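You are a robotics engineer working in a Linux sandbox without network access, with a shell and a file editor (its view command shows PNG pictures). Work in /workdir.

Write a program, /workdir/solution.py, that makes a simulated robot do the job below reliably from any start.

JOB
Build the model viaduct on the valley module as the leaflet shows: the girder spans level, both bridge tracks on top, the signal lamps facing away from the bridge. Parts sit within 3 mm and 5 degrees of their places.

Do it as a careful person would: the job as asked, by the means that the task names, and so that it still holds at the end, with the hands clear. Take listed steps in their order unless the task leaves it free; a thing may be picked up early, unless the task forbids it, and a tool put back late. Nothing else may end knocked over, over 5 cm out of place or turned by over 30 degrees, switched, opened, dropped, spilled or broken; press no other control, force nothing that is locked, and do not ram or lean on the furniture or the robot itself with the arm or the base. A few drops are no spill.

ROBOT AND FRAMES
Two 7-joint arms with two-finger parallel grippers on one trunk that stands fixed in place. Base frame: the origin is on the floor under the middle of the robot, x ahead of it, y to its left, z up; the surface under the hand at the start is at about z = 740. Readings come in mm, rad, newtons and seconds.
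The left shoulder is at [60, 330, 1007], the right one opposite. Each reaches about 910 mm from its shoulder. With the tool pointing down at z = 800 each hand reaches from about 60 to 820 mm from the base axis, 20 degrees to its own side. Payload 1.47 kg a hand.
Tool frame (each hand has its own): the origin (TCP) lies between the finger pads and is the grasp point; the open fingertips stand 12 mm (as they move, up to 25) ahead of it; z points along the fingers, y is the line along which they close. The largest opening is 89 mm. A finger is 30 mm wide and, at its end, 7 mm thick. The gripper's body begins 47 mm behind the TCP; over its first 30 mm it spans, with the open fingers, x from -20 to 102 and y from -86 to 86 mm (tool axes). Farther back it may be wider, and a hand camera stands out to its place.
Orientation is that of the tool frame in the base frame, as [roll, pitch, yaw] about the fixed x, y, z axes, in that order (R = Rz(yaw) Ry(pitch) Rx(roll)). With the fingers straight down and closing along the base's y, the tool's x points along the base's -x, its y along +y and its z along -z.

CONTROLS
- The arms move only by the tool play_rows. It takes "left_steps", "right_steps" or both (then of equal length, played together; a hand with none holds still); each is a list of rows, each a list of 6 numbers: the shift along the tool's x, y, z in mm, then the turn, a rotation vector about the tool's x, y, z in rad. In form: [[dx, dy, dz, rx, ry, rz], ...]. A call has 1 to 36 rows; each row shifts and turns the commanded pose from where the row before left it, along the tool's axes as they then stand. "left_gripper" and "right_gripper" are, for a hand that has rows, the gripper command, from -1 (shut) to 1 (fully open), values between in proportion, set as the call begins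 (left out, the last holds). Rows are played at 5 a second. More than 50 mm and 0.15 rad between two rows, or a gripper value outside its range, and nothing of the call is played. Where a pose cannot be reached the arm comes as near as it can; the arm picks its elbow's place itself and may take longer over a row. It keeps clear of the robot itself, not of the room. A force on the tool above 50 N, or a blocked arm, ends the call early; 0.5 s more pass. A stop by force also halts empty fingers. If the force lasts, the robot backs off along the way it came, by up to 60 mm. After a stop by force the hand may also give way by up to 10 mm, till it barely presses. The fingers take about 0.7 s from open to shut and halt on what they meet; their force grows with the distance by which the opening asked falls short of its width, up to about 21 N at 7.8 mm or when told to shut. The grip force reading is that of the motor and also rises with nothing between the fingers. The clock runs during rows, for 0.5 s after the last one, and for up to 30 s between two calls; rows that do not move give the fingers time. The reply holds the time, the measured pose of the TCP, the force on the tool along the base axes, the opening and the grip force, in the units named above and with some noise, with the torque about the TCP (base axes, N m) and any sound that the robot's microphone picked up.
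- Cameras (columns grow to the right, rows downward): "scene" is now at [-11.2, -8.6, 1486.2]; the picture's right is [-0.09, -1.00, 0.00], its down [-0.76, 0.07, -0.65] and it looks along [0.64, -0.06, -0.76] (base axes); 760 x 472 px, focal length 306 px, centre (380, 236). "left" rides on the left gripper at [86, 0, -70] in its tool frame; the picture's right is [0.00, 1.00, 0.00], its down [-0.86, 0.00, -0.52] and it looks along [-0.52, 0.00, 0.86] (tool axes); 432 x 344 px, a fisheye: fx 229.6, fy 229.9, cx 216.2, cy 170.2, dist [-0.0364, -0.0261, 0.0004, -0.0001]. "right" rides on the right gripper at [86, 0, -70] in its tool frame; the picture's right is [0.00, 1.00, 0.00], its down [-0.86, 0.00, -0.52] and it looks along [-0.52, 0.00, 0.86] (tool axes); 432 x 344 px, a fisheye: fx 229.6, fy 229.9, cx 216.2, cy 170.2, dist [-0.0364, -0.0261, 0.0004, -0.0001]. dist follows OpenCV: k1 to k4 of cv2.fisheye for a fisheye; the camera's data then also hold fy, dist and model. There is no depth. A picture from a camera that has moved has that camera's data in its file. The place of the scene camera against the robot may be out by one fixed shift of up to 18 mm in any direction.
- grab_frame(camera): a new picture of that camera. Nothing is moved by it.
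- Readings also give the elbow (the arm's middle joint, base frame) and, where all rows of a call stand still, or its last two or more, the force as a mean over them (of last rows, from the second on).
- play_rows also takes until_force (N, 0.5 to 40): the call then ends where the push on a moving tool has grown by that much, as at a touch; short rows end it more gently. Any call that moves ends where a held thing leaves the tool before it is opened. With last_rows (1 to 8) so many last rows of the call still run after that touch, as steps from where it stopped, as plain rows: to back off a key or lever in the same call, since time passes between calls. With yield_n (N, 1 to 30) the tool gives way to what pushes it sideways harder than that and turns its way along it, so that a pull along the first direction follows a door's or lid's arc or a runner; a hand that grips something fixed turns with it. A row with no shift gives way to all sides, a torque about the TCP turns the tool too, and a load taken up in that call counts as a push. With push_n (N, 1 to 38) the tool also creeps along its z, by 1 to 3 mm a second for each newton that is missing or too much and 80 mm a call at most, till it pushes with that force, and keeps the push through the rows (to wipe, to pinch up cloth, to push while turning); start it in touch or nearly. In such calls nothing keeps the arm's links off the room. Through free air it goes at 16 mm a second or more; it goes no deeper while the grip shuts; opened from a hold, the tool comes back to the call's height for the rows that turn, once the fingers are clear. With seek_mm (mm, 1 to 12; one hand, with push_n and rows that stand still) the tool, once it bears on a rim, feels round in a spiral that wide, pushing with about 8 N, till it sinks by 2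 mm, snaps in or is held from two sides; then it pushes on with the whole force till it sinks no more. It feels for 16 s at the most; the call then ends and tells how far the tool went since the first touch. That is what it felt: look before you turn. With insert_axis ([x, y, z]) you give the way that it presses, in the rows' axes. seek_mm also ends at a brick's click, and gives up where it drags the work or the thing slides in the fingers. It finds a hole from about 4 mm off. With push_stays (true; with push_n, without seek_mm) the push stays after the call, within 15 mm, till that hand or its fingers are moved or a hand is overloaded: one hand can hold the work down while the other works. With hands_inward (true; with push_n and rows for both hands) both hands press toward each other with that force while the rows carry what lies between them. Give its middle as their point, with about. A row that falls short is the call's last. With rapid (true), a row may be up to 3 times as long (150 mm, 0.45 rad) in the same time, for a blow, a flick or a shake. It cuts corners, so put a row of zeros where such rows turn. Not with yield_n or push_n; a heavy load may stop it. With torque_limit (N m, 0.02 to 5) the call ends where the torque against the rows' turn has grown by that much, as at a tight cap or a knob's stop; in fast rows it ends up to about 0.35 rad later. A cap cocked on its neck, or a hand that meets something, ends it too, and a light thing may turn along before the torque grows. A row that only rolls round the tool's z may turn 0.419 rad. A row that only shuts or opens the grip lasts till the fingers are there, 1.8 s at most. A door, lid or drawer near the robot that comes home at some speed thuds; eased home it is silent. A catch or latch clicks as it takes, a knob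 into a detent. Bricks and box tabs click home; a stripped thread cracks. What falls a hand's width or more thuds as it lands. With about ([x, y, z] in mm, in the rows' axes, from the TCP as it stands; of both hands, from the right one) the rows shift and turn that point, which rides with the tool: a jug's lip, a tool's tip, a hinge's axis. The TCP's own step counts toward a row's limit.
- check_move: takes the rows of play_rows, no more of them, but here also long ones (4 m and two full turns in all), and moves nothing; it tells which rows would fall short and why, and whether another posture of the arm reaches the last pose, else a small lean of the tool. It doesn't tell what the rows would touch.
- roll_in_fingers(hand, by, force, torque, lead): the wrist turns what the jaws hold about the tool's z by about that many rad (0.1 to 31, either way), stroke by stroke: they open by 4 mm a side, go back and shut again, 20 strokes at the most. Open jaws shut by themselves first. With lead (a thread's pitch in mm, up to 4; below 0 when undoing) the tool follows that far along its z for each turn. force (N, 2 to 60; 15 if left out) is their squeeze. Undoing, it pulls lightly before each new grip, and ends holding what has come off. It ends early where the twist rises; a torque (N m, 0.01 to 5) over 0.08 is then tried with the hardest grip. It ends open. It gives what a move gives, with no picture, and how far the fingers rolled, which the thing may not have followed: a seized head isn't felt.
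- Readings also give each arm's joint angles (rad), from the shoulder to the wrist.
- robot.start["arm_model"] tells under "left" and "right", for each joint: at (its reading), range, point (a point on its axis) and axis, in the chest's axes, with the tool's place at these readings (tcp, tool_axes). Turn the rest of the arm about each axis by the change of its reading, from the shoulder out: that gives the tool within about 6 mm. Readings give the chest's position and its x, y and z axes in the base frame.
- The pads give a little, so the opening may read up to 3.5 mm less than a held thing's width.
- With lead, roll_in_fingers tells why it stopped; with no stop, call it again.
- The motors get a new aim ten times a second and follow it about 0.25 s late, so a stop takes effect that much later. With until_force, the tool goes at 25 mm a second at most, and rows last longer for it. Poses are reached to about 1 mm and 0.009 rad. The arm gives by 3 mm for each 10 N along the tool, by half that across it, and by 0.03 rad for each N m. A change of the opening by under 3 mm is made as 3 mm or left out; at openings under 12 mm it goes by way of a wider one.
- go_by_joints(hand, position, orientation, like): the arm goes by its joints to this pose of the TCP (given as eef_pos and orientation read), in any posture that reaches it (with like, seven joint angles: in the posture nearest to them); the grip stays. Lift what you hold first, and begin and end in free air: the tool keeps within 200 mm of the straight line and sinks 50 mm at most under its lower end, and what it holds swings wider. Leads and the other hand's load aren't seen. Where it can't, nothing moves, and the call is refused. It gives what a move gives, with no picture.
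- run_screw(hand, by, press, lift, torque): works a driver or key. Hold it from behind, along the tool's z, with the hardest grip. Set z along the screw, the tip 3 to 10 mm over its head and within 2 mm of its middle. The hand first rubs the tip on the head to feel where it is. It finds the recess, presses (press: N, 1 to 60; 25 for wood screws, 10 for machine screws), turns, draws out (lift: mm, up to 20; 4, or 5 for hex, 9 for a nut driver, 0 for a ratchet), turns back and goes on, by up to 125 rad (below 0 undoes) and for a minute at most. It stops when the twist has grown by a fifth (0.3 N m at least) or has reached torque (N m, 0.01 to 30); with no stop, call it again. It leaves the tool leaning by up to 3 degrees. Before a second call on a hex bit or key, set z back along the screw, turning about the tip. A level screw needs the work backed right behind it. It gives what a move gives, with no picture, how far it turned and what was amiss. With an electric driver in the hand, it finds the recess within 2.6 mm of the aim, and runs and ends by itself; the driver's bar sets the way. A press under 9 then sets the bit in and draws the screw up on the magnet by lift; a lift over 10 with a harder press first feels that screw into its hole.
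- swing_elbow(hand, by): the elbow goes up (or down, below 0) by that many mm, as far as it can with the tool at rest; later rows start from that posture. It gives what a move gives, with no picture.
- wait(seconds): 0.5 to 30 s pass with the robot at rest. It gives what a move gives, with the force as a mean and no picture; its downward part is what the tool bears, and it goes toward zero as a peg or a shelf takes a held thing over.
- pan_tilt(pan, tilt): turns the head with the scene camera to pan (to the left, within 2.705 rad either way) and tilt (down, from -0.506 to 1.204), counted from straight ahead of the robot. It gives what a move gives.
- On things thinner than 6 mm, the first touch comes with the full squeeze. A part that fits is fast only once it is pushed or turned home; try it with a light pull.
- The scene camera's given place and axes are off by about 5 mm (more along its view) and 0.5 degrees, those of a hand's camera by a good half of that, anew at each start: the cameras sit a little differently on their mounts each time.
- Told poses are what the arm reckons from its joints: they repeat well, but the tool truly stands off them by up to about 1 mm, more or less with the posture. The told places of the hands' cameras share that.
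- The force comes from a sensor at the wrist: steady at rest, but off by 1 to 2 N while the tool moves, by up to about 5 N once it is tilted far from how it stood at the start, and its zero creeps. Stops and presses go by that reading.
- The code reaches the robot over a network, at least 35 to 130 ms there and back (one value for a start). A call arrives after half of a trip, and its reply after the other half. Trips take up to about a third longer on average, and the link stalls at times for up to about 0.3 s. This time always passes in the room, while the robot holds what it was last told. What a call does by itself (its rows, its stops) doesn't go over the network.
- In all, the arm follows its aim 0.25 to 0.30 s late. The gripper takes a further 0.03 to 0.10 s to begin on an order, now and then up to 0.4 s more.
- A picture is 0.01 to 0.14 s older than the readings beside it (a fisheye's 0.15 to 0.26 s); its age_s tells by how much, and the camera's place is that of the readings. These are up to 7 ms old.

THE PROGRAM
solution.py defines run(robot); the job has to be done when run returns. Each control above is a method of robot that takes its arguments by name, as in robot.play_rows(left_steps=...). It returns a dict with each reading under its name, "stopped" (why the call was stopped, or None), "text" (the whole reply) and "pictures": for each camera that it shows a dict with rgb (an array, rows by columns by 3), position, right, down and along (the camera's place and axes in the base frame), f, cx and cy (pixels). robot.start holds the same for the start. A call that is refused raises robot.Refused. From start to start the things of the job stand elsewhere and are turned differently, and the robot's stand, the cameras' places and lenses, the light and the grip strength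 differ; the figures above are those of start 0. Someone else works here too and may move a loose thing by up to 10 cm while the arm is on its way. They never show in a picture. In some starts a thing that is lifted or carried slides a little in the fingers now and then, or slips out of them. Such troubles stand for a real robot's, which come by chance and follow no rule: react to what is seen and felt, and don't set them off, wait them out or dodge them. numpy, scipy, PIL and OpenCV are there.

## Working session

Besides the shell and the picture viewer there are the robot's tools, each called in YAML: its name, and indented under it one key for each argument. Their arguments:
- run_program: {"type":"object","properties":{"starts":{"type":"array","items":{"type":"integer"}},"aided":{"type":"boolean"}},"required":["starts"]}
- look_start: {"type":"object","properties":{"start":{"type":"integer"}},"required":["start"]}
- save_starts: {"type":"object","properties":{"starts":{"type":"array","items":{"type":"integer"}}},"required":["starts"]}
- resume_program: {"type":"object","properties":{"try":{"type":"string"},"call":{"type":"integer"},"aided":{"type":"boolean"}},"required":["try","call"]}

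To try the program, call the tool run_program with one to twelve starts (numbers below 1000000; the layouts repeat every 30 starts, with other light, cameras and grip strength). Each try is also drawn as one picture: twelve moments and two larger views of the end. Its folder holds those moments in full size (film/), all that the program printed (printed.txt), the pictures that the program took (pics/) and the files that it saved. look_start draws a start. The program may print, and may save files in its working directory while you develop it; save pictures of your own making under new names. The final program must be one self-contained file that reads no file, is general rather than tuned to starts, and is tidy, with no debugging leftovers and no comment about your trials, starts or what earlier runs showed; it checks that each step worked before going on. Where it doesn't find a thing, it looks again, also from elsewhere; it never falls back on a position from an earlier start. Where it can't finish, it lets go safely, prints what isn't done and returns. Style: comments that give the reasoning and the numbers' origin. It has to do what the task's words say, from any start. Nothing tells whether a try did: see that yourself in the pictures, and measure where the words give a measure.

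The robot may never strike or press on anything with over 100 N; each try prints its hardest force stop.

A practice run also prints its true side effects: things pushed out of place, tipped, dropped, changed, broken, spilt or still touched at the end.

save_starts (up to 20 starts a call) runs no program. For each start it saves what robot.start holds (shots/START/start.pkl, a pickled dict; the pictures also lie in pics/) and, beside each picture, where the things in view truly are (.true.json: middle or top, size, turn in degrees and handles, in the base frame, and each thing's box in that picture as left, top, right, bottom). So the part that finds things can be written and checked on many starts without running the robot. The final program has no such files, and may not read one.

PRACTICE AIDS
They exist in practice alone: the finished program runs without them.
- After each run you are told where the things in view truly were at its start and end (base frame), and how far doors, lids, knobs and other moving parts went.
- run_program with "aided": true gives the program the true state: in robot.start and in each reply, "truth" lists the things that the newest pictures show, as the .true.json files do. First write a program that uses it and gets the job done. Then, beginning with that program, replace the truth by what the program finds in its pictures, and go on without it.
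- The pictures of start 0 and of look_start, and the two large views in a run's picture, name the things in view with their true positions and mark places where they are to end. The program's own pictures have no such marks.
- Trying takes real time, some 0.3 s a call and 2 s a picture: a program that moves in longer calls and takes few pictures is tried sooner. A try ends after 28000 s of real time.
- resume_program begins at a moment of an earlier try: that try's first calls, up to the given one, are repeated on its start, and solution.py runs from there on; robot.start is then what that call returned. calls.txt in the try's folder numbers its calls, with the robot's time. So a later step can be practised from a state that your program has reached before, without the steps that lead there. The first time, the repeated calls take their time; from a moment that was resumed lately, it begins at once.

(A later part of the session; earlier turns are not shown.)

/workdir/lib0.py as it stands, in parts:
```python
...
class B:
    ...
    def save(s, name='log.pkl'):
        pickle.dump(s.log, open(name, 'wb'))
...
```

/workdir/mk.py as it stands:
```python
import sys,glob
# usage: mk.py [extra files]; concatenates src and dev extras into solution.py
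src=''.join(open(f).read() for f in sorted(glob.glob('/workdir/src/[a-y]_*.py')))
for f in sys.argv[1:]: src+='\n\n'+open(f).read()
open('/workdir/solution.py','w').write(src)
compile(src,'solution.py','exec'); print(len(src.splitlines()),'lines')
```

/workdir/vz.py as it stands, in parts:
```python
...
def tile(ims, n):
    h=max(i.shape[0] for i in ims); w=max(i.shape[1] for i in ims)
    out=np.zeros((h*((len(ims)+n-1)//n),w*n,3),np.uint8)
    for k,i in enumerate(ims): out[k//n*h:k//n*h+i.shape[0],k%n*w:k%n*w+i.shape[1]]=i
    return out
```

```bash
cd /workdir && python3 - <<'EOF'
import cv2,glob,numpy as np,vz
ims=[]
def near(run,n):
    fs=sorted(f for f in glob.glob(f'runs/{run}/pics/*_left.png'))
    i=[k for k,f in enumerate(fs) if f.split('/')[-1].startswith(n)][0]; return fs,i
for run,n,offs in (('050_start119','471',(-1,0,1,2)),('050_start125','108',(-1,0,1,2))):
    fs,i=near(run,n)
    for o in offs:
        im=cv2.imread(fs[i+o])[::-1,::-1,::-1][20:260,96:336]; im=cv2.resize(im,None,fx=1.9,fy=1.9,interpolation=cv2.INTER_CUBIC)
        cv2.putText(im,fs[i+o][-12:-4],(5,20),0,.7,(0,255,255),2); ims.append(im)
vz.save('a',vz.tile(ims,4))
EOF
```

```text
(no output)
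```

View /workdir/v/a.png

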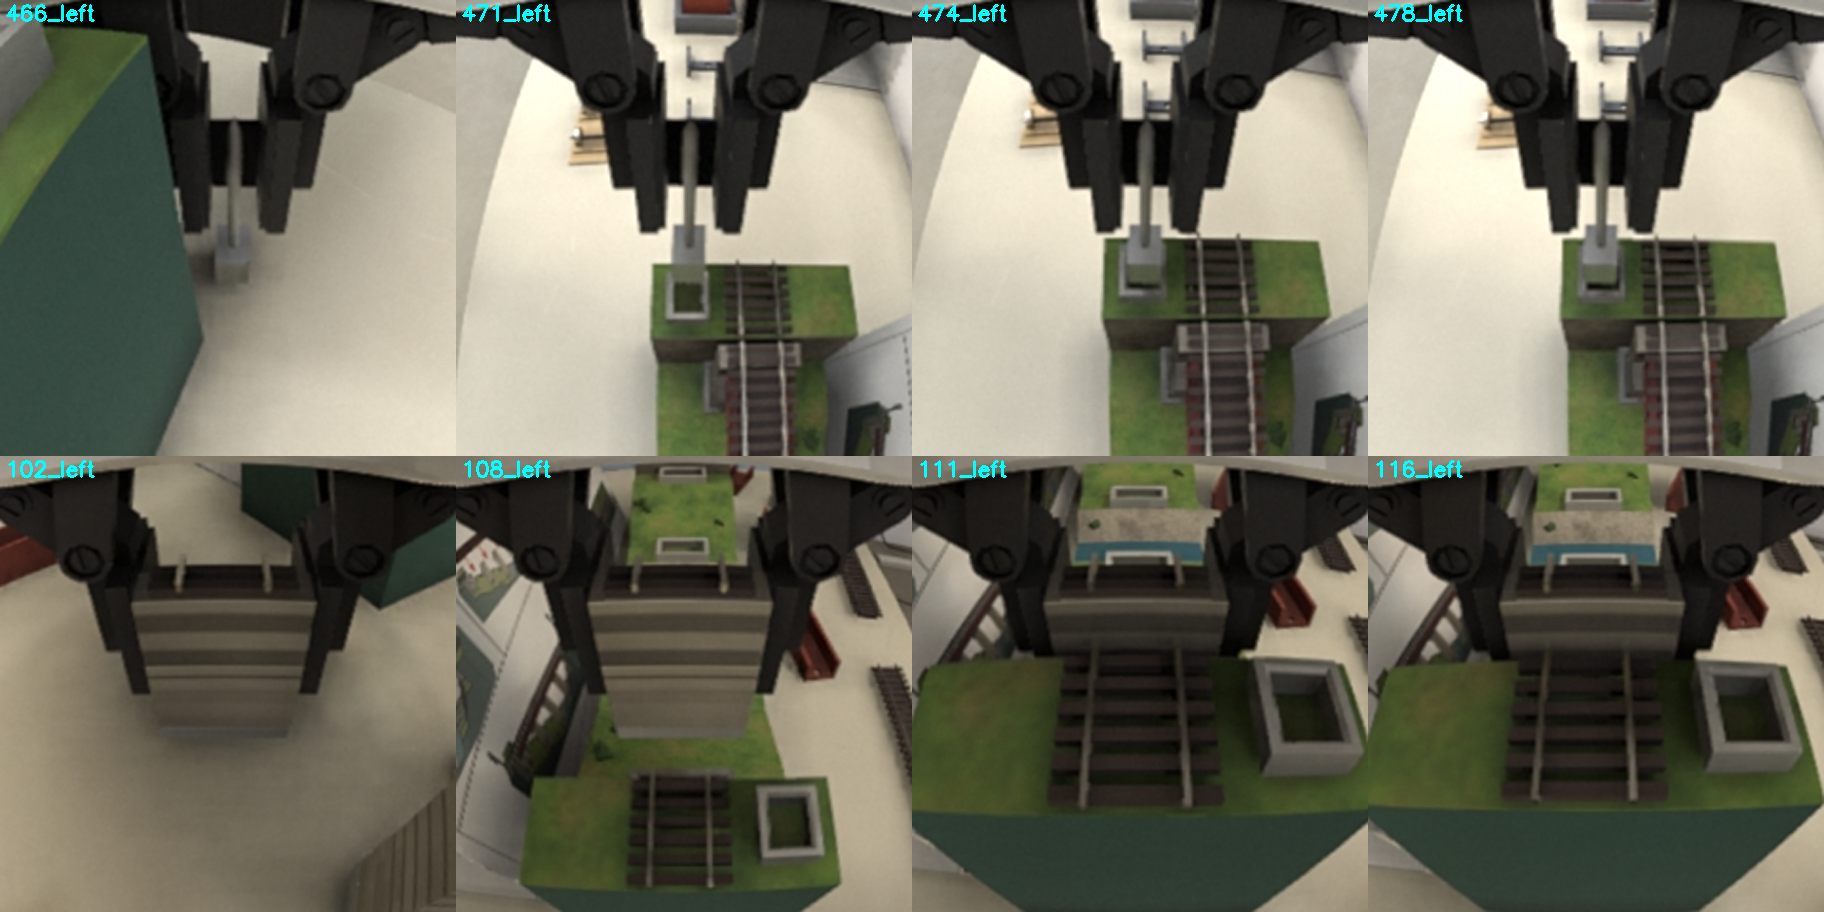

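```bash
cd /workdir && python3 mk.py x_dev.py
```

```text
2111 lines
```

run_program:
  starts: [119,125,129,130,131,132,133,134,135,136]

```text
start 119: the program ran to its end; ended at 887 s after 559 calls; force stops 0; side effects: none; picture: runs/051_start119/film.png
truly, at the start (base frame, mm): short stone pier middle [651.0, -318.0, 774.0], turned 73.0 degrees; tall stone pier middle [582.0, 301.0, 790.0], turned -148.0 degrees; medium stone pier middle [721.0, 285.0, 782.0], turned -95.0 degrees; stone abutment middle [662.0, 274.0, 770.0], turned -172.0 degrees; bridge track middle [411.0, 77.0, 745.0], turned -90.0 degrees; track signal middle [515.0, 187.0, 781.0], turned -161.0 degrees; stone abutment middle [512.0, -302.0, 770.0], turned 84.0 degrees; bridge track middle [425.0, -124.0, 745.0], turned -96.0 degrees; track signal middle [453.0, -289.0, 781.0], turned 166.0 degrees; girder span middle [469.0, 68.0, 750.0], turned -90.0 degrees; girder span middle [472.0, 270.0, 750.0], turned -134.0 degrees; girder span middle [511.0, -204.0, 750.0], turned 84.0 degrees; girder span middle [495.0, -379.0, 750.0], turned -163.0 degrees; green plug middle [428.0, -490.0, 746.0], turned -90.0 degrees; green lead middle [314.0, -519.0, 743.0]; valley module middle [597.0, -40.0, 808.0], turned -90.0 degrees
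truly, at the end (base frame, mm): short stone pier middle [597.0, 47.0, 820.0], turned 90.0 degrees; tall stone pier middle [597.0, -40.0, 804.0], turned -90.0 degrees; medium stone pier middle [597.0, -128.0, 812.0], turned -90.0 degrees; stone abutment middle [597.0, 136.0, 842.0], turned 90.0 degrees; bridge track middle [597.0, 48.0, 868.0], turned -90.0 degrees; track signal middle [564.0, 169.0, 909.0], turned 89.0 degrees; stone abutment middle [597.0, -216.0, 842.0], turned -90.0 degrees; bridge track middle [598.0, -129.0, 868.0], turned -90.0 degrees; track signal middle [630.0, -250.0, 909.0], turned -89.0 degrees; girder span middle [597.0, 4.0, 858.0], turned -90.0 degrees; girder span middle [597.0, 92.0, 858.0], turned -90.0 degrees; girder span middle [597.0, -84.0, 858.0], turned 90.0 degrees; girder span middle [597.0, -172.0, 858.0], turned -90.0 degrees; green lead middle [314.0, -519.0, 743.0]; green plug middle [428.0, -490.0, 746.0], turned -90.0 degrees; green plug middle [428.0, -548.0, 746.0], turned -90.0 degrees

start 125: the program ran to its end; ended at 2604 s after 1441 calls; force stops 0; side effects: none; picture: runs/051_start125/film.png
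truly, at the start (base frame, mm): short stone pier middle [674.0, -407.0, 774.0], turned 74.0 degrees; tall stone pier middle [506.0, 164.0, 790.0], turned -44.0 degrees; medium stone pier middle [813.0, 121.0, 782.0], turned 34.0 degrees; stone abutment middle [589.0, 171.0, 770.0], turned 146.0 degrees; bridge track middle [471.0, -27.0, 745.0], turned -87.0 degrees; track signal middle [520.0, 118.0, 781.0], turned 174.0 degrees; stone abutment middle [477.0, -432.0, 770.0], turned 164.0 degrees; bridge track middle [468.0, -266.0, 745.0], turned -93.0 degrees; track signal middle [529.0, -397.0, 781.0], turned -154.0 degrees; girder span middle [731.0, 228.0, 750.0], turned -99.0 degrees; girder span middle [547.0, -143.0, 750.0], turned -79.0 degrees; girder span middle [573.0, -468.0, 750.0], turned 67.0 degrees; girder span middle [550.0, -312.0, 750.0], turned -108.0 degrees; underframe middle [525.0, 590.0, 746.0], turned -90.0 degrees; wheelset middle [530.0, 406.0, 754.0], turned -90.0 degrees; valley module middle [647.0, -140.0, 808.0], turned -90.0 degrees
truly, at the end (base frame, mm): short stone pier middle [647.0, -53.0, 820.0], turned 90.0 degrees; tall stone pier middle [647.0, -141.0, 804.0], turned -90.0 degrees; medium stone pier middle [647.0, -228.0, 812.0], turned 90.0 degrees; stone abutment middle [647.0, 36.0, 842.0], turned 90.0 degrees; bridge track middle [590.0, -71.0, 783.0], turned -100.0 degrees; track signal middle [520.0, 118.0, 781.0], turned 174.0 degrees; stone abutment middle [647.0, -316.0, 842.0], turned -90.0 degrees; bridge track middle [647.0, -52.0, 868.0], turned 90.0 degrees; track signal middle [528.0, -399.0, 781.0], turned -150.0 degrees; girder span middle [647.0, -9.0, 858.0], turned -90.0 degrees; girder span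 middle [647.0, -96.0, 858.0], turned -90.0 degrees; girder span middle [647.0, -272.0, 858.0], turned 90.0 degrees; girder span middle [647.0, -184.0, 858.0], turned -90.0 degrees; truck frame middle [640.0, 395.0, 748.0], turned -90.0 degrees; wheelset middle [530.0, 406.0, 754.0], turned -90.0 degrees; wheelset middle [530.0, 361.0, 754.0], turned -90.0 degrees
the girder span has been moved
the bridge track slipped out of the fingers
something lies where the girder span was to stand
something lies where the girder span was to stand
something lies where the girder span was to stand
the girder span did not stay where it was put
the bridge track has been moved
no bridge track lies within reach
no bridge track lies within reach
no bridge track was found
it')
                             ^^^^^^^^^^^^^^^^^^^^^^^^^^^^^^^^^^^^
RuntimeError: dev time limit

start 129: the program ran to its end; ended at 1286 s after 795 calls; force stops 0; side effects: none; picture: runs/051_start129/film.png
truly, at the start (base frame, mm): short stone pier middle [486.0, -386.0, 774.0], turned -88.0 degrees; tall stone pier middle [494.0, 278.0, 790.0], turned 11.0 degrees; medium stone pier middle [593.0, 248.0, 782.0], turned 25.0 degrees; stone abutment middle [767.0, 221.0, 770.0], turned 125.0 degrees; bridge track middle [459.0, 63.0, 745.0], turned -89.0 degrees; track signal middle [485.0, 209.0, 781.0], turned -165.0 degrees; stone abutment middle [464.0, -326.0, 770.0], turned 59.0 degrees; bridge track middle [466.0, -130.0, 745.0], turned -86.0 degrees; track signal middle [600.0, -360.0, 781.0], turned -173.0 degrees; girder span middle [651.0, 340.0, 750.0], turned 4.0 degrees; girder span middle [514.0, 58.0, 750.0], turned -97.0 degrees; girder span middle [554.0,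 -155.0, 750.0], turned 72.0 degrees; girder span middle [691.0, -329.0, 750.0], turned -9.0 degrees; green plug middle [478.0, -490.0, 746.0], turned -90.0 degrees; green lead middle [364.0, -519.0, 743.0]; wheelset middle [530.0, 374.0, 754.0], turned -90.0 degrees
truly, at the end (base frame, mm): short stone pier middle [647.0, 48.0, 820.0], turned -89.0 degrees; tall stone pier middle [647.0, -41.0, 804.0], turned -90.0 degrees; medium stone pier middle [647.0, -128.0, 812.0], turned 90.0 degrees; stone abutment middle [647.0, 136.0, 842.0], turned 91.0 degrees; bridge track middle [647.0, 48.0, 868.0], turned -90.0 degrees; track signal middle [614.0, 168.0, 909.0], turned 89.0 degrees; stone abutment middle [647.0, -217.0, 842.0], turned -90.0 degrees; bridge track middle [647.0, -129.0, 868.0], turned -90.0 degrees; track signal middle [680.0, -249.0, 909.0], turned -90.0 degrees; girder span middle [648.0, 91.0, 858.0], turned 90.0 degrees; girder span middle [647.0, 3.0, 858.0], turned -90.0 degrees; girder span middle [647.0, -84.0, 858.0], turned 90.0 degrees; girder span middle [647.0, -172.0, 858.0], turned -90.0 degrees; green lead middle [364.0, -519.0, 743.0]; green plug middle [478.0, -490.0, 746.0], turned -90.0 degrees; green plug middle [478.0, -548.0, 746.0], turned -90.0 degrees
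something lies where the abutment was to stand
the girder span has been moved

start 130: the program ran to its end; ended at 895 s after 587 calls; force stops 0; side effects: none; picture: runs/051_start130/film.png
truly, at the start (base frame, mm): short stone pier middle [602.0, -392.0, 774.0], turned -7.0 degrees; tall stone pier middle [786.0, 202.0, 790.0], turned -117.0 degrees; medium stone pier middle [695.0, 216.0, 782.0], turned -112.0 degrees; stone abutment middle [590.0, 203.0, 770.0], turned 123.0 degrees; bridge track middle [485.0, 28.0, 745.0], turned -99.0 degrees; track signal middle [503.0, 176.0, 781.0], turned 147.0 degrees; stone abutment middle [713.0, -360.0, 770.0], turned 93.0 degrees; bridge track middle [476.0, -178.0, 745.0], turned -88.0 degrees; track signal middle [459.0, -317.0, 781.0], turned -168.0 degrees; girder span middle [559.0, 79.0, 750.0], turned -90.0 degrees; girder span middle [547.0, -30.0, 750.0], turned -90.0 degrees; girder span middle [535.0, -147.0, 750.0], turned 92.0 degrees; girder span middle [512.0, -404.0, 750.0], turned 45.0 degrees; wheelset middle [530.0, 324.0, 754.0], turned -90.0 degrees; valley module middle [647.0, -90.0, 808.0], turned -90.0 degrees; green plug middle [478.0, -540.0, 746.0], turned -90.0 degrees
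truly, at the end (base frame, mm): short stone pier middle [647.0, -2.0, 820.0], turned -90.0 degrees; tall stone pier middle [647.0, -90.0, 804.0], turned -90.0 degrees; medium stone pier middle [647.0, -178.0, 812.0], turned -90.0 degrees; stone abutment middle [647.0, 86.0, 842.0], turned 90.0 degrees; bridge track middle [647.0, -3.0, 868.0], turned 90.0 degrees; track signal middle [614.0, 119.0, 909.0], turned 91.0 degrees; stone abutment middle [647.0, -266.0, 842.0], turned -90.0 degrees; bridge track middle [647.0, -179.0, 868.0], turned -90.0 degrees; track signal middle [680.0, -299.0, 909.0], turned -90.0 degrees; girder span middle [647.0, 42.0, 858.0], turned -90.0 degrees; girder span middle [647.0, -46.0, 858.0], turned -90.0 degrees; girder span middle [647.0, -134.0, 858.0], turned 90.0 degrees; girder span middle [647.0, -222.0, 858.0], turned 90.0 degrees; green lead middle [364.0, -569.0, 743.0]; green plug middle [478.0, -540.0, 746.0], turned -90.0 degrees; wheelset middle [530.0, 456.0, 754.0], turned -90.0 degrees

start 131: the program ran to its end; ended at 928 s after 595 calls; force stops 0; side effects: none; picture: runs/051_start131/film.png
truly, at the start (base frame, mm): short stone pier middle [490.0, -243.0, 774.0], turned 38.0 degrees; tall stone pier middle [479.0, 242.0, 790.0], turned 116.0 degrees; medium stone pier middle [568.0, 338.0, 782.0], turned -124.0 degrees; stone abutment middle [677.0, 379.0, 770.0], turned -118.0 degrees; bridge track middle [437.0, 60.0, 745.0], turned -95.0 degrees; track signal middle [405.0, 213.0, 781.0], turned 177.0 degrees; stone abutment middle [541.0, -322.0, 770.0], turned -155.0 degrees; bridge track middle [424.0, -141.0, 745.0], turned -84.0 degrees; track signal middle [417.0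, -286.0, 781.0], turned -152.0 degrees; girder span middle [501.0, 138.0, 750.0], turned -93.0 degrees; girder span middle [499.0, 7.0, 750.0], turned -97.0 degrees; girder span middle [513.0, -97.0, 750.0], turned -93.0 degrees; girder span middle [460.0, -354.0, 750.0], turned 132.0 degrees; wheelset middle [480.0, 374.0, 754.0], turned -90.0 degrees; valley module middle [597.0, -40.0, 808.0], turned -90.0 degrees; wheelset middle [480.0, 418.0, 754.0], turned -90.0 degrees
truly, at the end (base frame, mm): short stone pier middle [597.0, 47.0, 820.0], turned 90.0 degrees; tall stone pier middle [597.0, -41.0, 804.0], turned 90.0 degrees; medium stone pier middle [597.0, -128.0, 812.0], turned -90.0 degrees; stone abutment middle [597.0, 135.0, 842.0], turned 90.0 degrees; bridge track middle [597.0, 48.0, 868.0], turned -90.0 degrees; track signal middle [564.0, 168.0, 909.0], turned 89.0 degrees; stone abutment middle [597.0, -216.0, 842.0], turned -90.0 degrees; bridge track middle [597.0, -129.0, 868.0], turned -90.0 degrees; track signal middle [630.0, -249.0, 909.0], turned -90.0 degrees; girder span middle [597.0, 91.0, 858.0], turned -90.0 degrees; girder span middle [597.0, 4.0, 858.0], turned -90.0 degrees; girder span middle [597.0, -84.0, 858.0], turned -90.0 degrees; girder span middle [597.0, -172.0, 858.0], turned 90.0 degrees; green lead middle [314.0, -519.0, 743.0]; green plug middle [428.0, -490.0, 746.0], turned -90.0 degrees; green plug middle [428.0, -548.0, 746.0], turned -90.0 degrees

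start 132: the program ran to its end; ended at 1069 s after 662 calls; force stops 0; side effects: none; picture: runs/051_start132/film.png
truly, at the start (base frame, mm): short stone pier middle [766.0, -332.0, 774.0], turned -37.0 degrees; tall stone pier middle [468.0, 248.0, 790.0], turned 39.0 degrees; medium stone pier middle [742.0, 276.0, 782.0], turned -81.0 degrees; stone abutment middle [661.0, 233.0, 770.0], turned 176.0 degrees; bridge track middle [463.0, 79.0, 745.0], turned -94.0 degrees; track signal middle [551.0, 165.0, 781.0], turned 171.0 degrees; stone abutment middle [512.0, -318.0, 770.0], turned -79.0 degrees; bridge track middle [462.0, -166.0, 745.0], turned -87.0 degrees; track signal middle [561.0, -177.0, 781.0], turned -167.0 degrees; girder span middle [553.0, 256.0, 750.0], turned 168.0 degrees; girder span middle [539.0, 21.0, 750.0], turned -73.0 degrees; girder span middle [520.0, -141.0, 750.0], turned -89.0 degrees; girder span middle [732.0, -417.0, 750.0], turned 119.0 degrees; green plug middle [478.0, -490.0, 746.0], turned -90.0 degrees; green lead middle [364.0, -519.0, 743.0]
truly, at the end (base frame, mm): short stone pier middle [647.0, 48.0, 820.0], turned -90.0 degrees; tall stone pier middle [647.0, -40.0, 804.0], turned 90.0 degrees; medium stone pier middle [647.0, -128.0, 812.0], turned -90.0 degrees; stone abutment middle [647.0, 136.0, 842.0], turned 90.0 degrees; bridge track middle [647.0, 48.0, 868.0], turned -90.0 degrees; track signal middle [614.0, 169.0, 909.0], turned 89.0 degrees; stone abutment middle [647.0, -216.0, 842.0], turned -90.0 degrees; bridge track middle [647.0, -129.0, 868.0], turned -90.0 degrees; track signal middle [680.0, -249.0, 909.0], turned -90.0 degrees; girder span middle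 [647.0, 92.0, 858.0], turned 90.0 degrees; girder span middle [647.0, 4.0, 858.0], turned -90.0 degrees; girder span middle [647.0, -84.0, 858.0], turned -90.0 degrees; girder span middle [647.0, -172.0, 858.0], turned 90.0 degrees; green lead middle [364.0, -519.0, 743.0]; green plug middle [478.0, -490.0, 746.0], turned -90.0 degrees; green plug middle [478.0, -548.0, 746.0], turned -90.0 degrees
the short pier slipped out of the fingers

start 133: the program ran to its end; ended at 864 s after 566 calls; force stops 0; side effects: none; picture: runs/051_start133/film.png
truly, at the start (base frame, mm): short stone pier middle [535.0, -304.0, 774.0], turned 67.0 degrees; tall stone pier middle [477.0, 209.0, 790.0], turned -156.0 degrees; medium stone pier middle [544.0, 237.0, 782.0], turned 10.0 degrees; stone abutment middle [663.0, 226.0, 770.0], turned -122.0 degrees; bridge track middle [418.0, 57.0, 745.0], turned -93.0 degrees; track signal middle [404.0, 200.0, 781.0], turned -173.0 degrees; stone abutment middle [498.0, -231.0, 770.0], turned 144.0 degrees; bridge track middle [430.0, -144.0, 745.0], turned -91.0 degrees; track signal middle [503.0, -353.0, 781.0], turned 153.0 degrees; girder span middle [481.0, 127.0, 750.0], turned 85.0 degrees; girder span middle [496.0, 9.0, 750.0], turned -92.0 degrees; girder span middle [508.0, -127.0, 750.0], turned -100.0 degrees; girder span middle [443.0, -379.0, 750.0], turned -59.0 degrees; green plug middle [428.0, -490.0, 746.0], turned -90.0 degrees; green lead middle [314.0, -519.0, 743.0]; green plug middle [428.0, -548.0, 746.0], turned -90.0 degrees
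truly, at the end (base frame, mm): short stone pier middle [597.0, 48.0, 820.0], turned 90.0 degrees; tall stone pier middle [597.0, -40.0, 804.0], turned -90.0 degrees; medium stone pier middle [597.0, -128.0, 812.0], turned -90.0 degrees; stone abutment middle [597.0, 136.0, 842.0], turned 90.0 degrees; bridge track middle [597.0, 48.0, 868.0], turned -90.0 degrees; track signal middle [564.0, 168.0, 909.0], turned 90.0 degrees; stone abutment middle [597.0, -216.0, 842.0], turned -90.0 degrees; bridge track middle [597.0, -129.0, 868.0], turned -90.0 degrees; track signal middle [630.0, -249.0, 909.0], turned -89.0 degrees; girder span middle [597.0, 91.0, 858.0], turned 90.0 degrees; girder span middle [597.0, 4.0, 858.0], turned -90.0 degrees; girder span middle [597.0, -84.0, 858.0], turned -90.0 degrees; girder span middle [597.0, -172.0, 858.0], turned -90.0 degrees; green lead middle [314.0, -519.0, 743.0]; green plug middle [428.0, -490.0, 746.0], turned -90.0 degrees; green plug middle [428.0, -548.0, 746.0], turned -90.0 degrees

start 134: the program ran to its end; ended at 1096 s after 664 calls; force stops 0; side effects: none; picture: runs/051_start134/film.png
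truly, at the start (base frame, mm): short stone pier middle [497.0, -385.0, 774.0], turned 49.0 degrees; tall stone pier middle [775.0, 241.0, 790.0], turned 58.0 degrees; medium stone pier middle [683.0, 332.0, 782.0], turned 34.0 degrees; stone abutment middle [476.0, 248.0, 770.0], turned 58.0 degrees; bridge track middle [465.0, 80.0, 745.0], turned 75.0 degrees; track signal middle [513.0, 200.0, 781.0], turned -162.0 degrees; stone abutment middle [702.0, -348.0, 770.0], turned 35.0 degrees; bridge track middle [475.0, -112.0, 745.0], turned 89.0 degrees; track signal middle [532.0, -311.0, 781.0], turned -169.0 degrees; girder span middle [589.0, 245.0, 750.0], turned -140.0 degrees; girder span middle [554.0, -6.0, 750.0], turned -74.0 degrees; girder span middle [540.0, -200.0, 750.0], turned -93.0 degrees; girder span middle [587.0, -367.0, 750.0], turned 168.0 degrees; green plug middle [478.0, -490.0, 746.0], turned -90.0 degrees; valley module middle [647.0, -40.0, 808.0], turned -90.0 degrees; green plug middle [478.0, -548.0, 746.0], turned -90.0 degrees
truly, at the end (base frame, mm): short stone pier middle [647.0, 47.0, 820.0], turned 90.0 degrees; tall stone pier middle [647.0, -40.0, 804.0], turned 90.0 degrees; medium stone pier middle [647.0, -128.0, 812.0], turned 90.0 degrees; stone abutment middle [647.0, 136.0, 842.0], turned 90.0 degrees; bridge track middle [647.0, 49.0, 868.0], turned 90.0 degrees; track signal middle [614.0, 169.0, 909.0], turned 90.0 degrees; stone abutment middle [647.0, -216.0, 842.0], turned -90.0 degrees; bridge track middle [648.0, -129.0, 868.0], turned 90.0 degrees; track signal middle [680.0, -250.0, 909.0], turned -91.0 degrees; girder span middle [647.0, 91.0, 858.0], turned -90.0 degrees; girder span middle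 [647.0, 4.0, 858.0], turned -90.0 degrees; girder span middle [647.0, -84.0, 858.0], turned -90.0 degrees; girder span middle [647.0, -172.0, 858.0], turned 90.0 degrees; green lead middle [364.0, -519.0, 743.0]; green plug middle [478.0, -490.0, 746.0], turned -90.0 degrees; green plug middle [478.0, -548.0, 746.0], turned -90.0 degrees
the girder span has been moved

start 135: the program ran to its end; ended at 875 s after 556 calls; force stops 0; side effects: none; picture: runs/051_start135/film.png
truly, at the start (base frame, mm): short stone pier middle [549.0, -385.0, 774.0], turned 72.0 degrees; tall stone pier middle [798.0, 262.0, 790.0], turned -146.0 degrees; medium stone pier middle [691.0, 346.0, 782.0], turned -96.0 degrees; stone abutment middle [697.0, 221.0, 770.0], turned -76.0 degrees; bridge track middle [488.0, 72.0, 745.0], turned -82.0 degrees; track signal middle [526.0, 188.0, 781.0], turned 171.0 degrees; stone abutment middle [489.0, -369.0, 770.0], turned 64.0 degrees; bridge track middle [507.0, -150.0, 745.0], turned 101.0 degrees; track signal middle [611.0, -365.0, 781.0], turned -167.0 degrees; girder span middle [532.0, 277.0, 750.0], turned -82.0 degrees; girder span middle [558.0, 47.0, 750.0], turned -87.0 degrees; girder span middle [562.0, -303.0, 750.0], turned -97.0 degrees; girder span middle [735.0, -331.0, 750.0], turned 43.0 degrees; green plug middle [478.0, -490.0, 746.0], turned -90.0 degrees; valley module middle [647.0, -40.0, 808.0], turned -90.0 degrees; green lead middle [364.0, -519.0, 743.0]
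truly, at the end (base frame, mm): short stone pier middle [647.0, 47.0, 820.0], turned 90.0 degrees; tall stone pier middle [647.0, -40.0, 804.0], turned -90.0 degrees; medium stone pier middle [647.0, -128.0, 812.0], turned -90.0 degrees; stone abutment middle [647.0, 135.0, 842.0], turned 90.0 degrees; bridge track middle [648.0, 48.0, 868.0], turned -90.0 degrees; track signal middle [614.0, 168.0, 909.0], turned 90.0 degrees; stone abutment middle [647.0, -216.0, 842.0], turned -90.0 degrees; bridge track middle [647.0, -129.0, 868.0], turned 90.0 degrees; track signal middle [680.0, -249.0, 909.0], turned -90.0 degrees; girder span middle [647.0, 91.0, 858.0], turned -90.0 degrees; girder span middle [647.0, 4.0, 858.0], turned -90.0 degrees; girder span middle [647.0, -84.0, 858.0], turned -90.0 degrees; girder span middle [647.0, -172.0, 858.0], turned 90.0 degrees; green lead middle [364.0, -519.0, 743.0]; green plug middle [478.0, -490.0, 746.0], turned -90.0 degrees; green plug middle [478.0, -548.0, 746.0], turned -90.0 degrees

start 136: the program ran to its end; ended at 1016 s after 640 calls; force stops 0; side effects: none; picture: runs/051_start136/film.png
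truly, at the start (base frame, mm): short stone pier middle [522.0, -240.0, 774.0], turned 164.0 degrees; tall stone pier middle [712.0, 297.0, 790.0], turned -76.0 degrees; medium stone pier middle [532.0, 103.0, 782.0], turned -136.0 degrees; stone abutment middle [644.0, 189.0, 770.0], turned -110.0 degrees; bridge track middle [474.0, 28.0, 745.0], turned -91.0 degrees; track signal middle [590.0, 170.0, 781.0], turned 179.0 degrees; stone abutment middle [485.0, -441.0, 770.0], turned -76.0 degrees; bridge track middle [466.0, -179.0, 745.0], turned -91.0 degrees; track signal middle [495.0, -307.0, 781.0], turned -179.0 degrees; girder span middle [531.0, 189.0, 750.0], turned 93.0 degrees; girder span middle [559.0, -14.0, 750.0], turned -81.0 degrees; girder span middle [564.0, -131.0, 750.0], turned -93.0 degrees; girder span middle [648.0, -398.0, 750.0], turned -124.0 degrees; valley module middle [647.0, -90.0, 808.0], turned -90.0 degrees; green plug middle [478.0, -540.0, 746.0], turned -90.0 degrees; wheelset middle [530.0, 325.0, 754.0], turned -90.0 degrees
truly, at the end (base frame, mm): short stone pier middle [647.0, -2.0, 820.0], turned -90.0 degrees; tall stone pier middle [647.0, -90.0, 804.0], turned 90.0 degrees; medium stone pier middle [647.0, -178.0, 812.0], turned -90.0 degrees; stone abutment middle [647.0, 86.0, 842.0], turned 90.0 degrees; bridge track middle [647.0, -1.0, 868.0], turned -90.0 degrees; track signal middle [614.0, 119.0, 909.0], turned 90.0 degrees; stone abutment middle [647.0, -266.0, 842.0], turned -90.0 degrees; bridge track middle [647.0, -179.0, 868.0], turned -90.0 degrees; track signal middle [680.0, -299.0, 909.0], turned -90.0 degrees; girder span middle [647.0, 42.0, 858.0], turned 90.0 degrees; girder span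 middle [647.0, -46.0, 858.0], turned -90.0 degrees; girder span middle [647.0, -134.0, 858.0], turned -90.0 degrees; girder span middle [647.0, -222.0, 858.0], turned -90.0 degrees; green lead middle [365.0, -569.0, 743.0]; green plug middle [478.0, -540.0, 746.0], turned -90.0 degrees; wheelset middle [530.0, 457.0, 754.0], turned -90.0 degrees
the bridge track has been moved
```

```bash
cd /workdir && awk '/slipped out/{f=1} f' runs/051_start125/notes.txt | sed -E 's/( \| #[0-9]+){3,} \| (#[0-9]+)/ ..\2/g; s/ \| hold [^|]*\|/ |/g; s/\| off [^|]*//g' | grep -v -E "^  (built|place|down [13]|found signal|shut)" | cut -c1-150 | head -90
```

```text
PRINT the bridge track slipped out of the fingers
PRINT call 485 play_rows stopped in row 1 (right hand): the held thing left the tool; the commanded pose is now the measured  [329.5 469.6 1080.1] [64
survey 20 [646.7 -140.9] -0.00 0.84
  found bridge track 0.82 [774.3 -128.8 1012.9] [1.0 0.1 0.1]
  left [-0.0 0.0 0.0] [0.0 0.0 0.0] 0.50
  left [-0.0 0.0 0.0] [0.0 0.0 0.0] 0.50
  left [-3.7 -0.6 0.9] [-2.4 0.3 -0.1] 0.64
  found bridge track 0.66 [805.5 412.9 949.7] [1.0 0.2 -0.2]
  left [0.0 0.0 -0.0] [0.0 0.0 0.0] 0.50
  left [0.0 0.0 -0.0] [0.0 0.0 0.0] 0.50
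  found bridge track 0.55 [713.4 -242.9 753.2] [-0.0 -1.0 -0.0]
  left [0.0 0.0 0.0] [0.0 0.0 0.0] 0.50
  left [0.0 0.0 0.0] [0.0 0.0 0.0] 0.50
  found bridge track 0.55 [713.4 -249.4 753.2] [-0.0 -1.0 -0.0]
  left [-0.0 -0.0 0.0] [0.0 0.0 0.0] 0.50
  left [-0.0 -0.0 0.0] [0.0 0.0 0.0] 0.50
MOVE girder span right 0.33 28 0.00 False 1094.20 | #179 | near girder span 0.62 | near signal 0.84
  confirm girder span [0.1 0.0] 0.63
  down [-2.7 -0.2 22.4]
PRINT something lies where the girder span was to stand | #182 
  down [0.4 1.7 72.7]
PRINT something lies where the girder span was to stand | #183 
  down [0.6 0.8 5.2]
PRINT something lies where the girder span was to stand | #184 | near girder span 0.65 | near signal 0.83 
  down [0.4 0.1 78.1] | #185 | #186
  left [-1.4 0.4 0.9] [-0.6 -8.6 0.8] 0.19 | #187 | #188
  left [-0.7 0.4 4.4] [-3.8 -2.2 -0.5] 0.15
PRINT the girder span did not stay where it was put ..#208
survey 20 [646.7 -140.9] -0.00 0.75
  found girder span 0.78 [647.2 -185.2 848.2] [-0.0 -0.0 1.0] | #209 | #210
  left [-0.2 0.1 0.3] [0.7 -0.4 -0.2] 0.84
  found girder span 0.72 [646.3 -273.0 848.3] [-0.0 -0.0 1.0] | #211 | #212
  left [0.1 0.1 -0.3] [0.4 0.0 0.4] 0.82
  found bridge track 0.70 [559.9 -389.2 740.1] [0.0 0.0 1.0]
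  left [0.3 0.9 -0.0] [-0.3 0.0 -0.1] 0.35 | #215 | #216
  left [0.7 0.9 -3.9] [-7.6 -0.1 -0.2] 0.34
  found bridge track 0.68 [559.9 -389.0 740.5] [-0.0 -0.0 1.0]
MOVE bridge track right 4.45 30.80 10.00 False 1383.80 | #226 | near signal 0.74 | near bridge track 0.85 | near bridge track 0.84
  confirm bridge track [0.3 0.0] 0.87 | #227
  confirm bridge track [0.3 0.0] 0.90
  down [0.2 0.5 0.6] | #231 | #232
  left [0.7 -0.1 0.3] [0.1 -0.2 0.3] 0.82
MOVE bridge track right 1.14 30.80 0.00 True 1439.80 | #233 | near signal 0.70 | near bridge track 0.80
  confirm bridge track [0.2 0.0] 0.81 | #234
  confirm bridge track [0.3 0.0] 0.86
  down -1.50 [0.4 1.4 0.3] False [0.4 -1.2 0.1] [190.0 120.0 60.0] | #238 | #239
  left [0.1 0.1 0.2] [-0.5 -0.1 -0.1] 0.79
MOVE bridge track right 5.17 30.80 10.04 False 1480.60 | #240 | near signal 0.77 | near bridge track 0.11
PRINT the bridge track has been moved ..#260
survey 20 [646.7 -140.8] -0.00 0.78
  found bridge track 0.51 [834.6 -459.5 766.4] [-0.1 0.8 -0.6] | #261
  left [-0.9 -2.1 3.9] [11.0 0.8 -1.8] 0.65 | #262
  left [0.0 -0.7 0.6] [11.2 0.4 -2.5] 0.55
  found bridge track 0.51 [838.0 -471.0 749.0] [-0.0 0.8 0.6] | #272
  left [-17.3 4.5 -0.4] [1.2 0.2 -0.6] 0.54 | #273
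  left [104.8 2.0 -6.3] [-14.1 -0.0 -3.3] 0.60
PRINT no bridge track lies within reach ..#293
survey 20 [646.7 -140.9] -0.00 0.78
  found bridge track 0.52 [842.0 -454.9 756.8] [0.0 -0.8 -0.6] | #294
  left [24.8 3.3 1.2] [-11.4 -1.2 2.4] 0.58 | #295
  left [-5.4 -0.1 2.9] [-11.2 -0.3 -2.1] 0.61
  found bridge track 0.52 [838.3 187.5 756.9] [0.0 0.7 -0.7] | #302 | #303
  left [-97.6 -2.4 -0.3] [0.0 -0.2 0.5] 0.59 | #304 | #305 | flipped 0.51 0.59
  left [7.2 -7.0 -3.7] [-175.6 9.3 -0.2] 0.59
PRINT no bridge track lies within reach ..#325
survey 20 [646.7 -140.9] -0.00 0.78
  found bridge track 0.69 [798.5 405.4 950.2] [-1.0 -0.2 -0.2]
  left [-0.0 -0.0 0.0] [0.0 0.0 0.0] 0.50
  left [-0.0 -0.0 0.0] [0.0 0.0 0.0] 0.50
  found bridge track 0.61 [684.7 535.7 884.1] [0.8 0.5 0.2] | #333 | #334
  left [-0.9 -0.4 4.7] [-2.9 -0.2 -0.0] 0.27 | #335 | #336
  left [-0.7 1.4 1.0] [1.0 2.8 0.2] 0.30
PRINT no bridge track was found ..#383
survey 20 [646.7 -140.8] -0.00 0.78
PRINT Traceback (most recent call last):
  File "solution.py", line 2109, in run
    try: _run(Spy(robot))
         ~~~~^^^^^^^^^^^^
  File "solution.py", line 2072, in run
    builder.build()
    ~~~~~~~~~~~~~^^
  File "solution.py", line 2045, in build
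    self.survey()
    ~~~~~~~~~~~^^
  File "solution.py", line 1757, in survey
    views += self.views_round(place, 105, 3)
             ~~~~~~~~~~~~~~~~^^^^^^^^^^^^^^^
  File "solution.py", line 1639, in views_round
    for view in self.look_from(hand, tool):
                ~~~~~~~~~~~~~~^^^^^^^^^^^^
```

```bash
cd /workdir && cp final_b.py solution.py && wc -l solution.py src/*.py && ls runs | tail -15 && cat final.py
```

```text
  2055 solution.py
   200 src/a_geom.py
   213 src/b_shapes.py
   141 src/c_view.py
   116 src/d_room.py
   199 src/e_move.py
   443 src/f_find.py
   250 src/g_plan.py
   224 src/h_look.py
   289 src/i_job.py
  4130 total
050_start124
050_start125
050_start126
050_start127
050_start128
051_start119
051_start125
051_start129
051_start130
051_start131
051_start132
051_start133
051_start134
051_start135
051_start136
# builds the clean solution.py from src, without the development notes
import glob,re,ast
src=''.join(open(f).read() for f in sorted(glob.glob('/workdir/src/[a-y]_*.py')))
src=''.join(l for l in src.splitlines(True) if not re.match(r'\s*(note\(|D = inv\(guess)',l))
src=src.replace('except Refusal as refusal:\n                refused','except Refusal:\n                refused')
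assert 'note(' not in src and 'open(' not in src and 'truth' not in src
ast.parse(src); open('/workdir/solution.py','w').write(src); print(len(src.splitlines()),'lines, longest',max(map(len,src.splitlines())))
```

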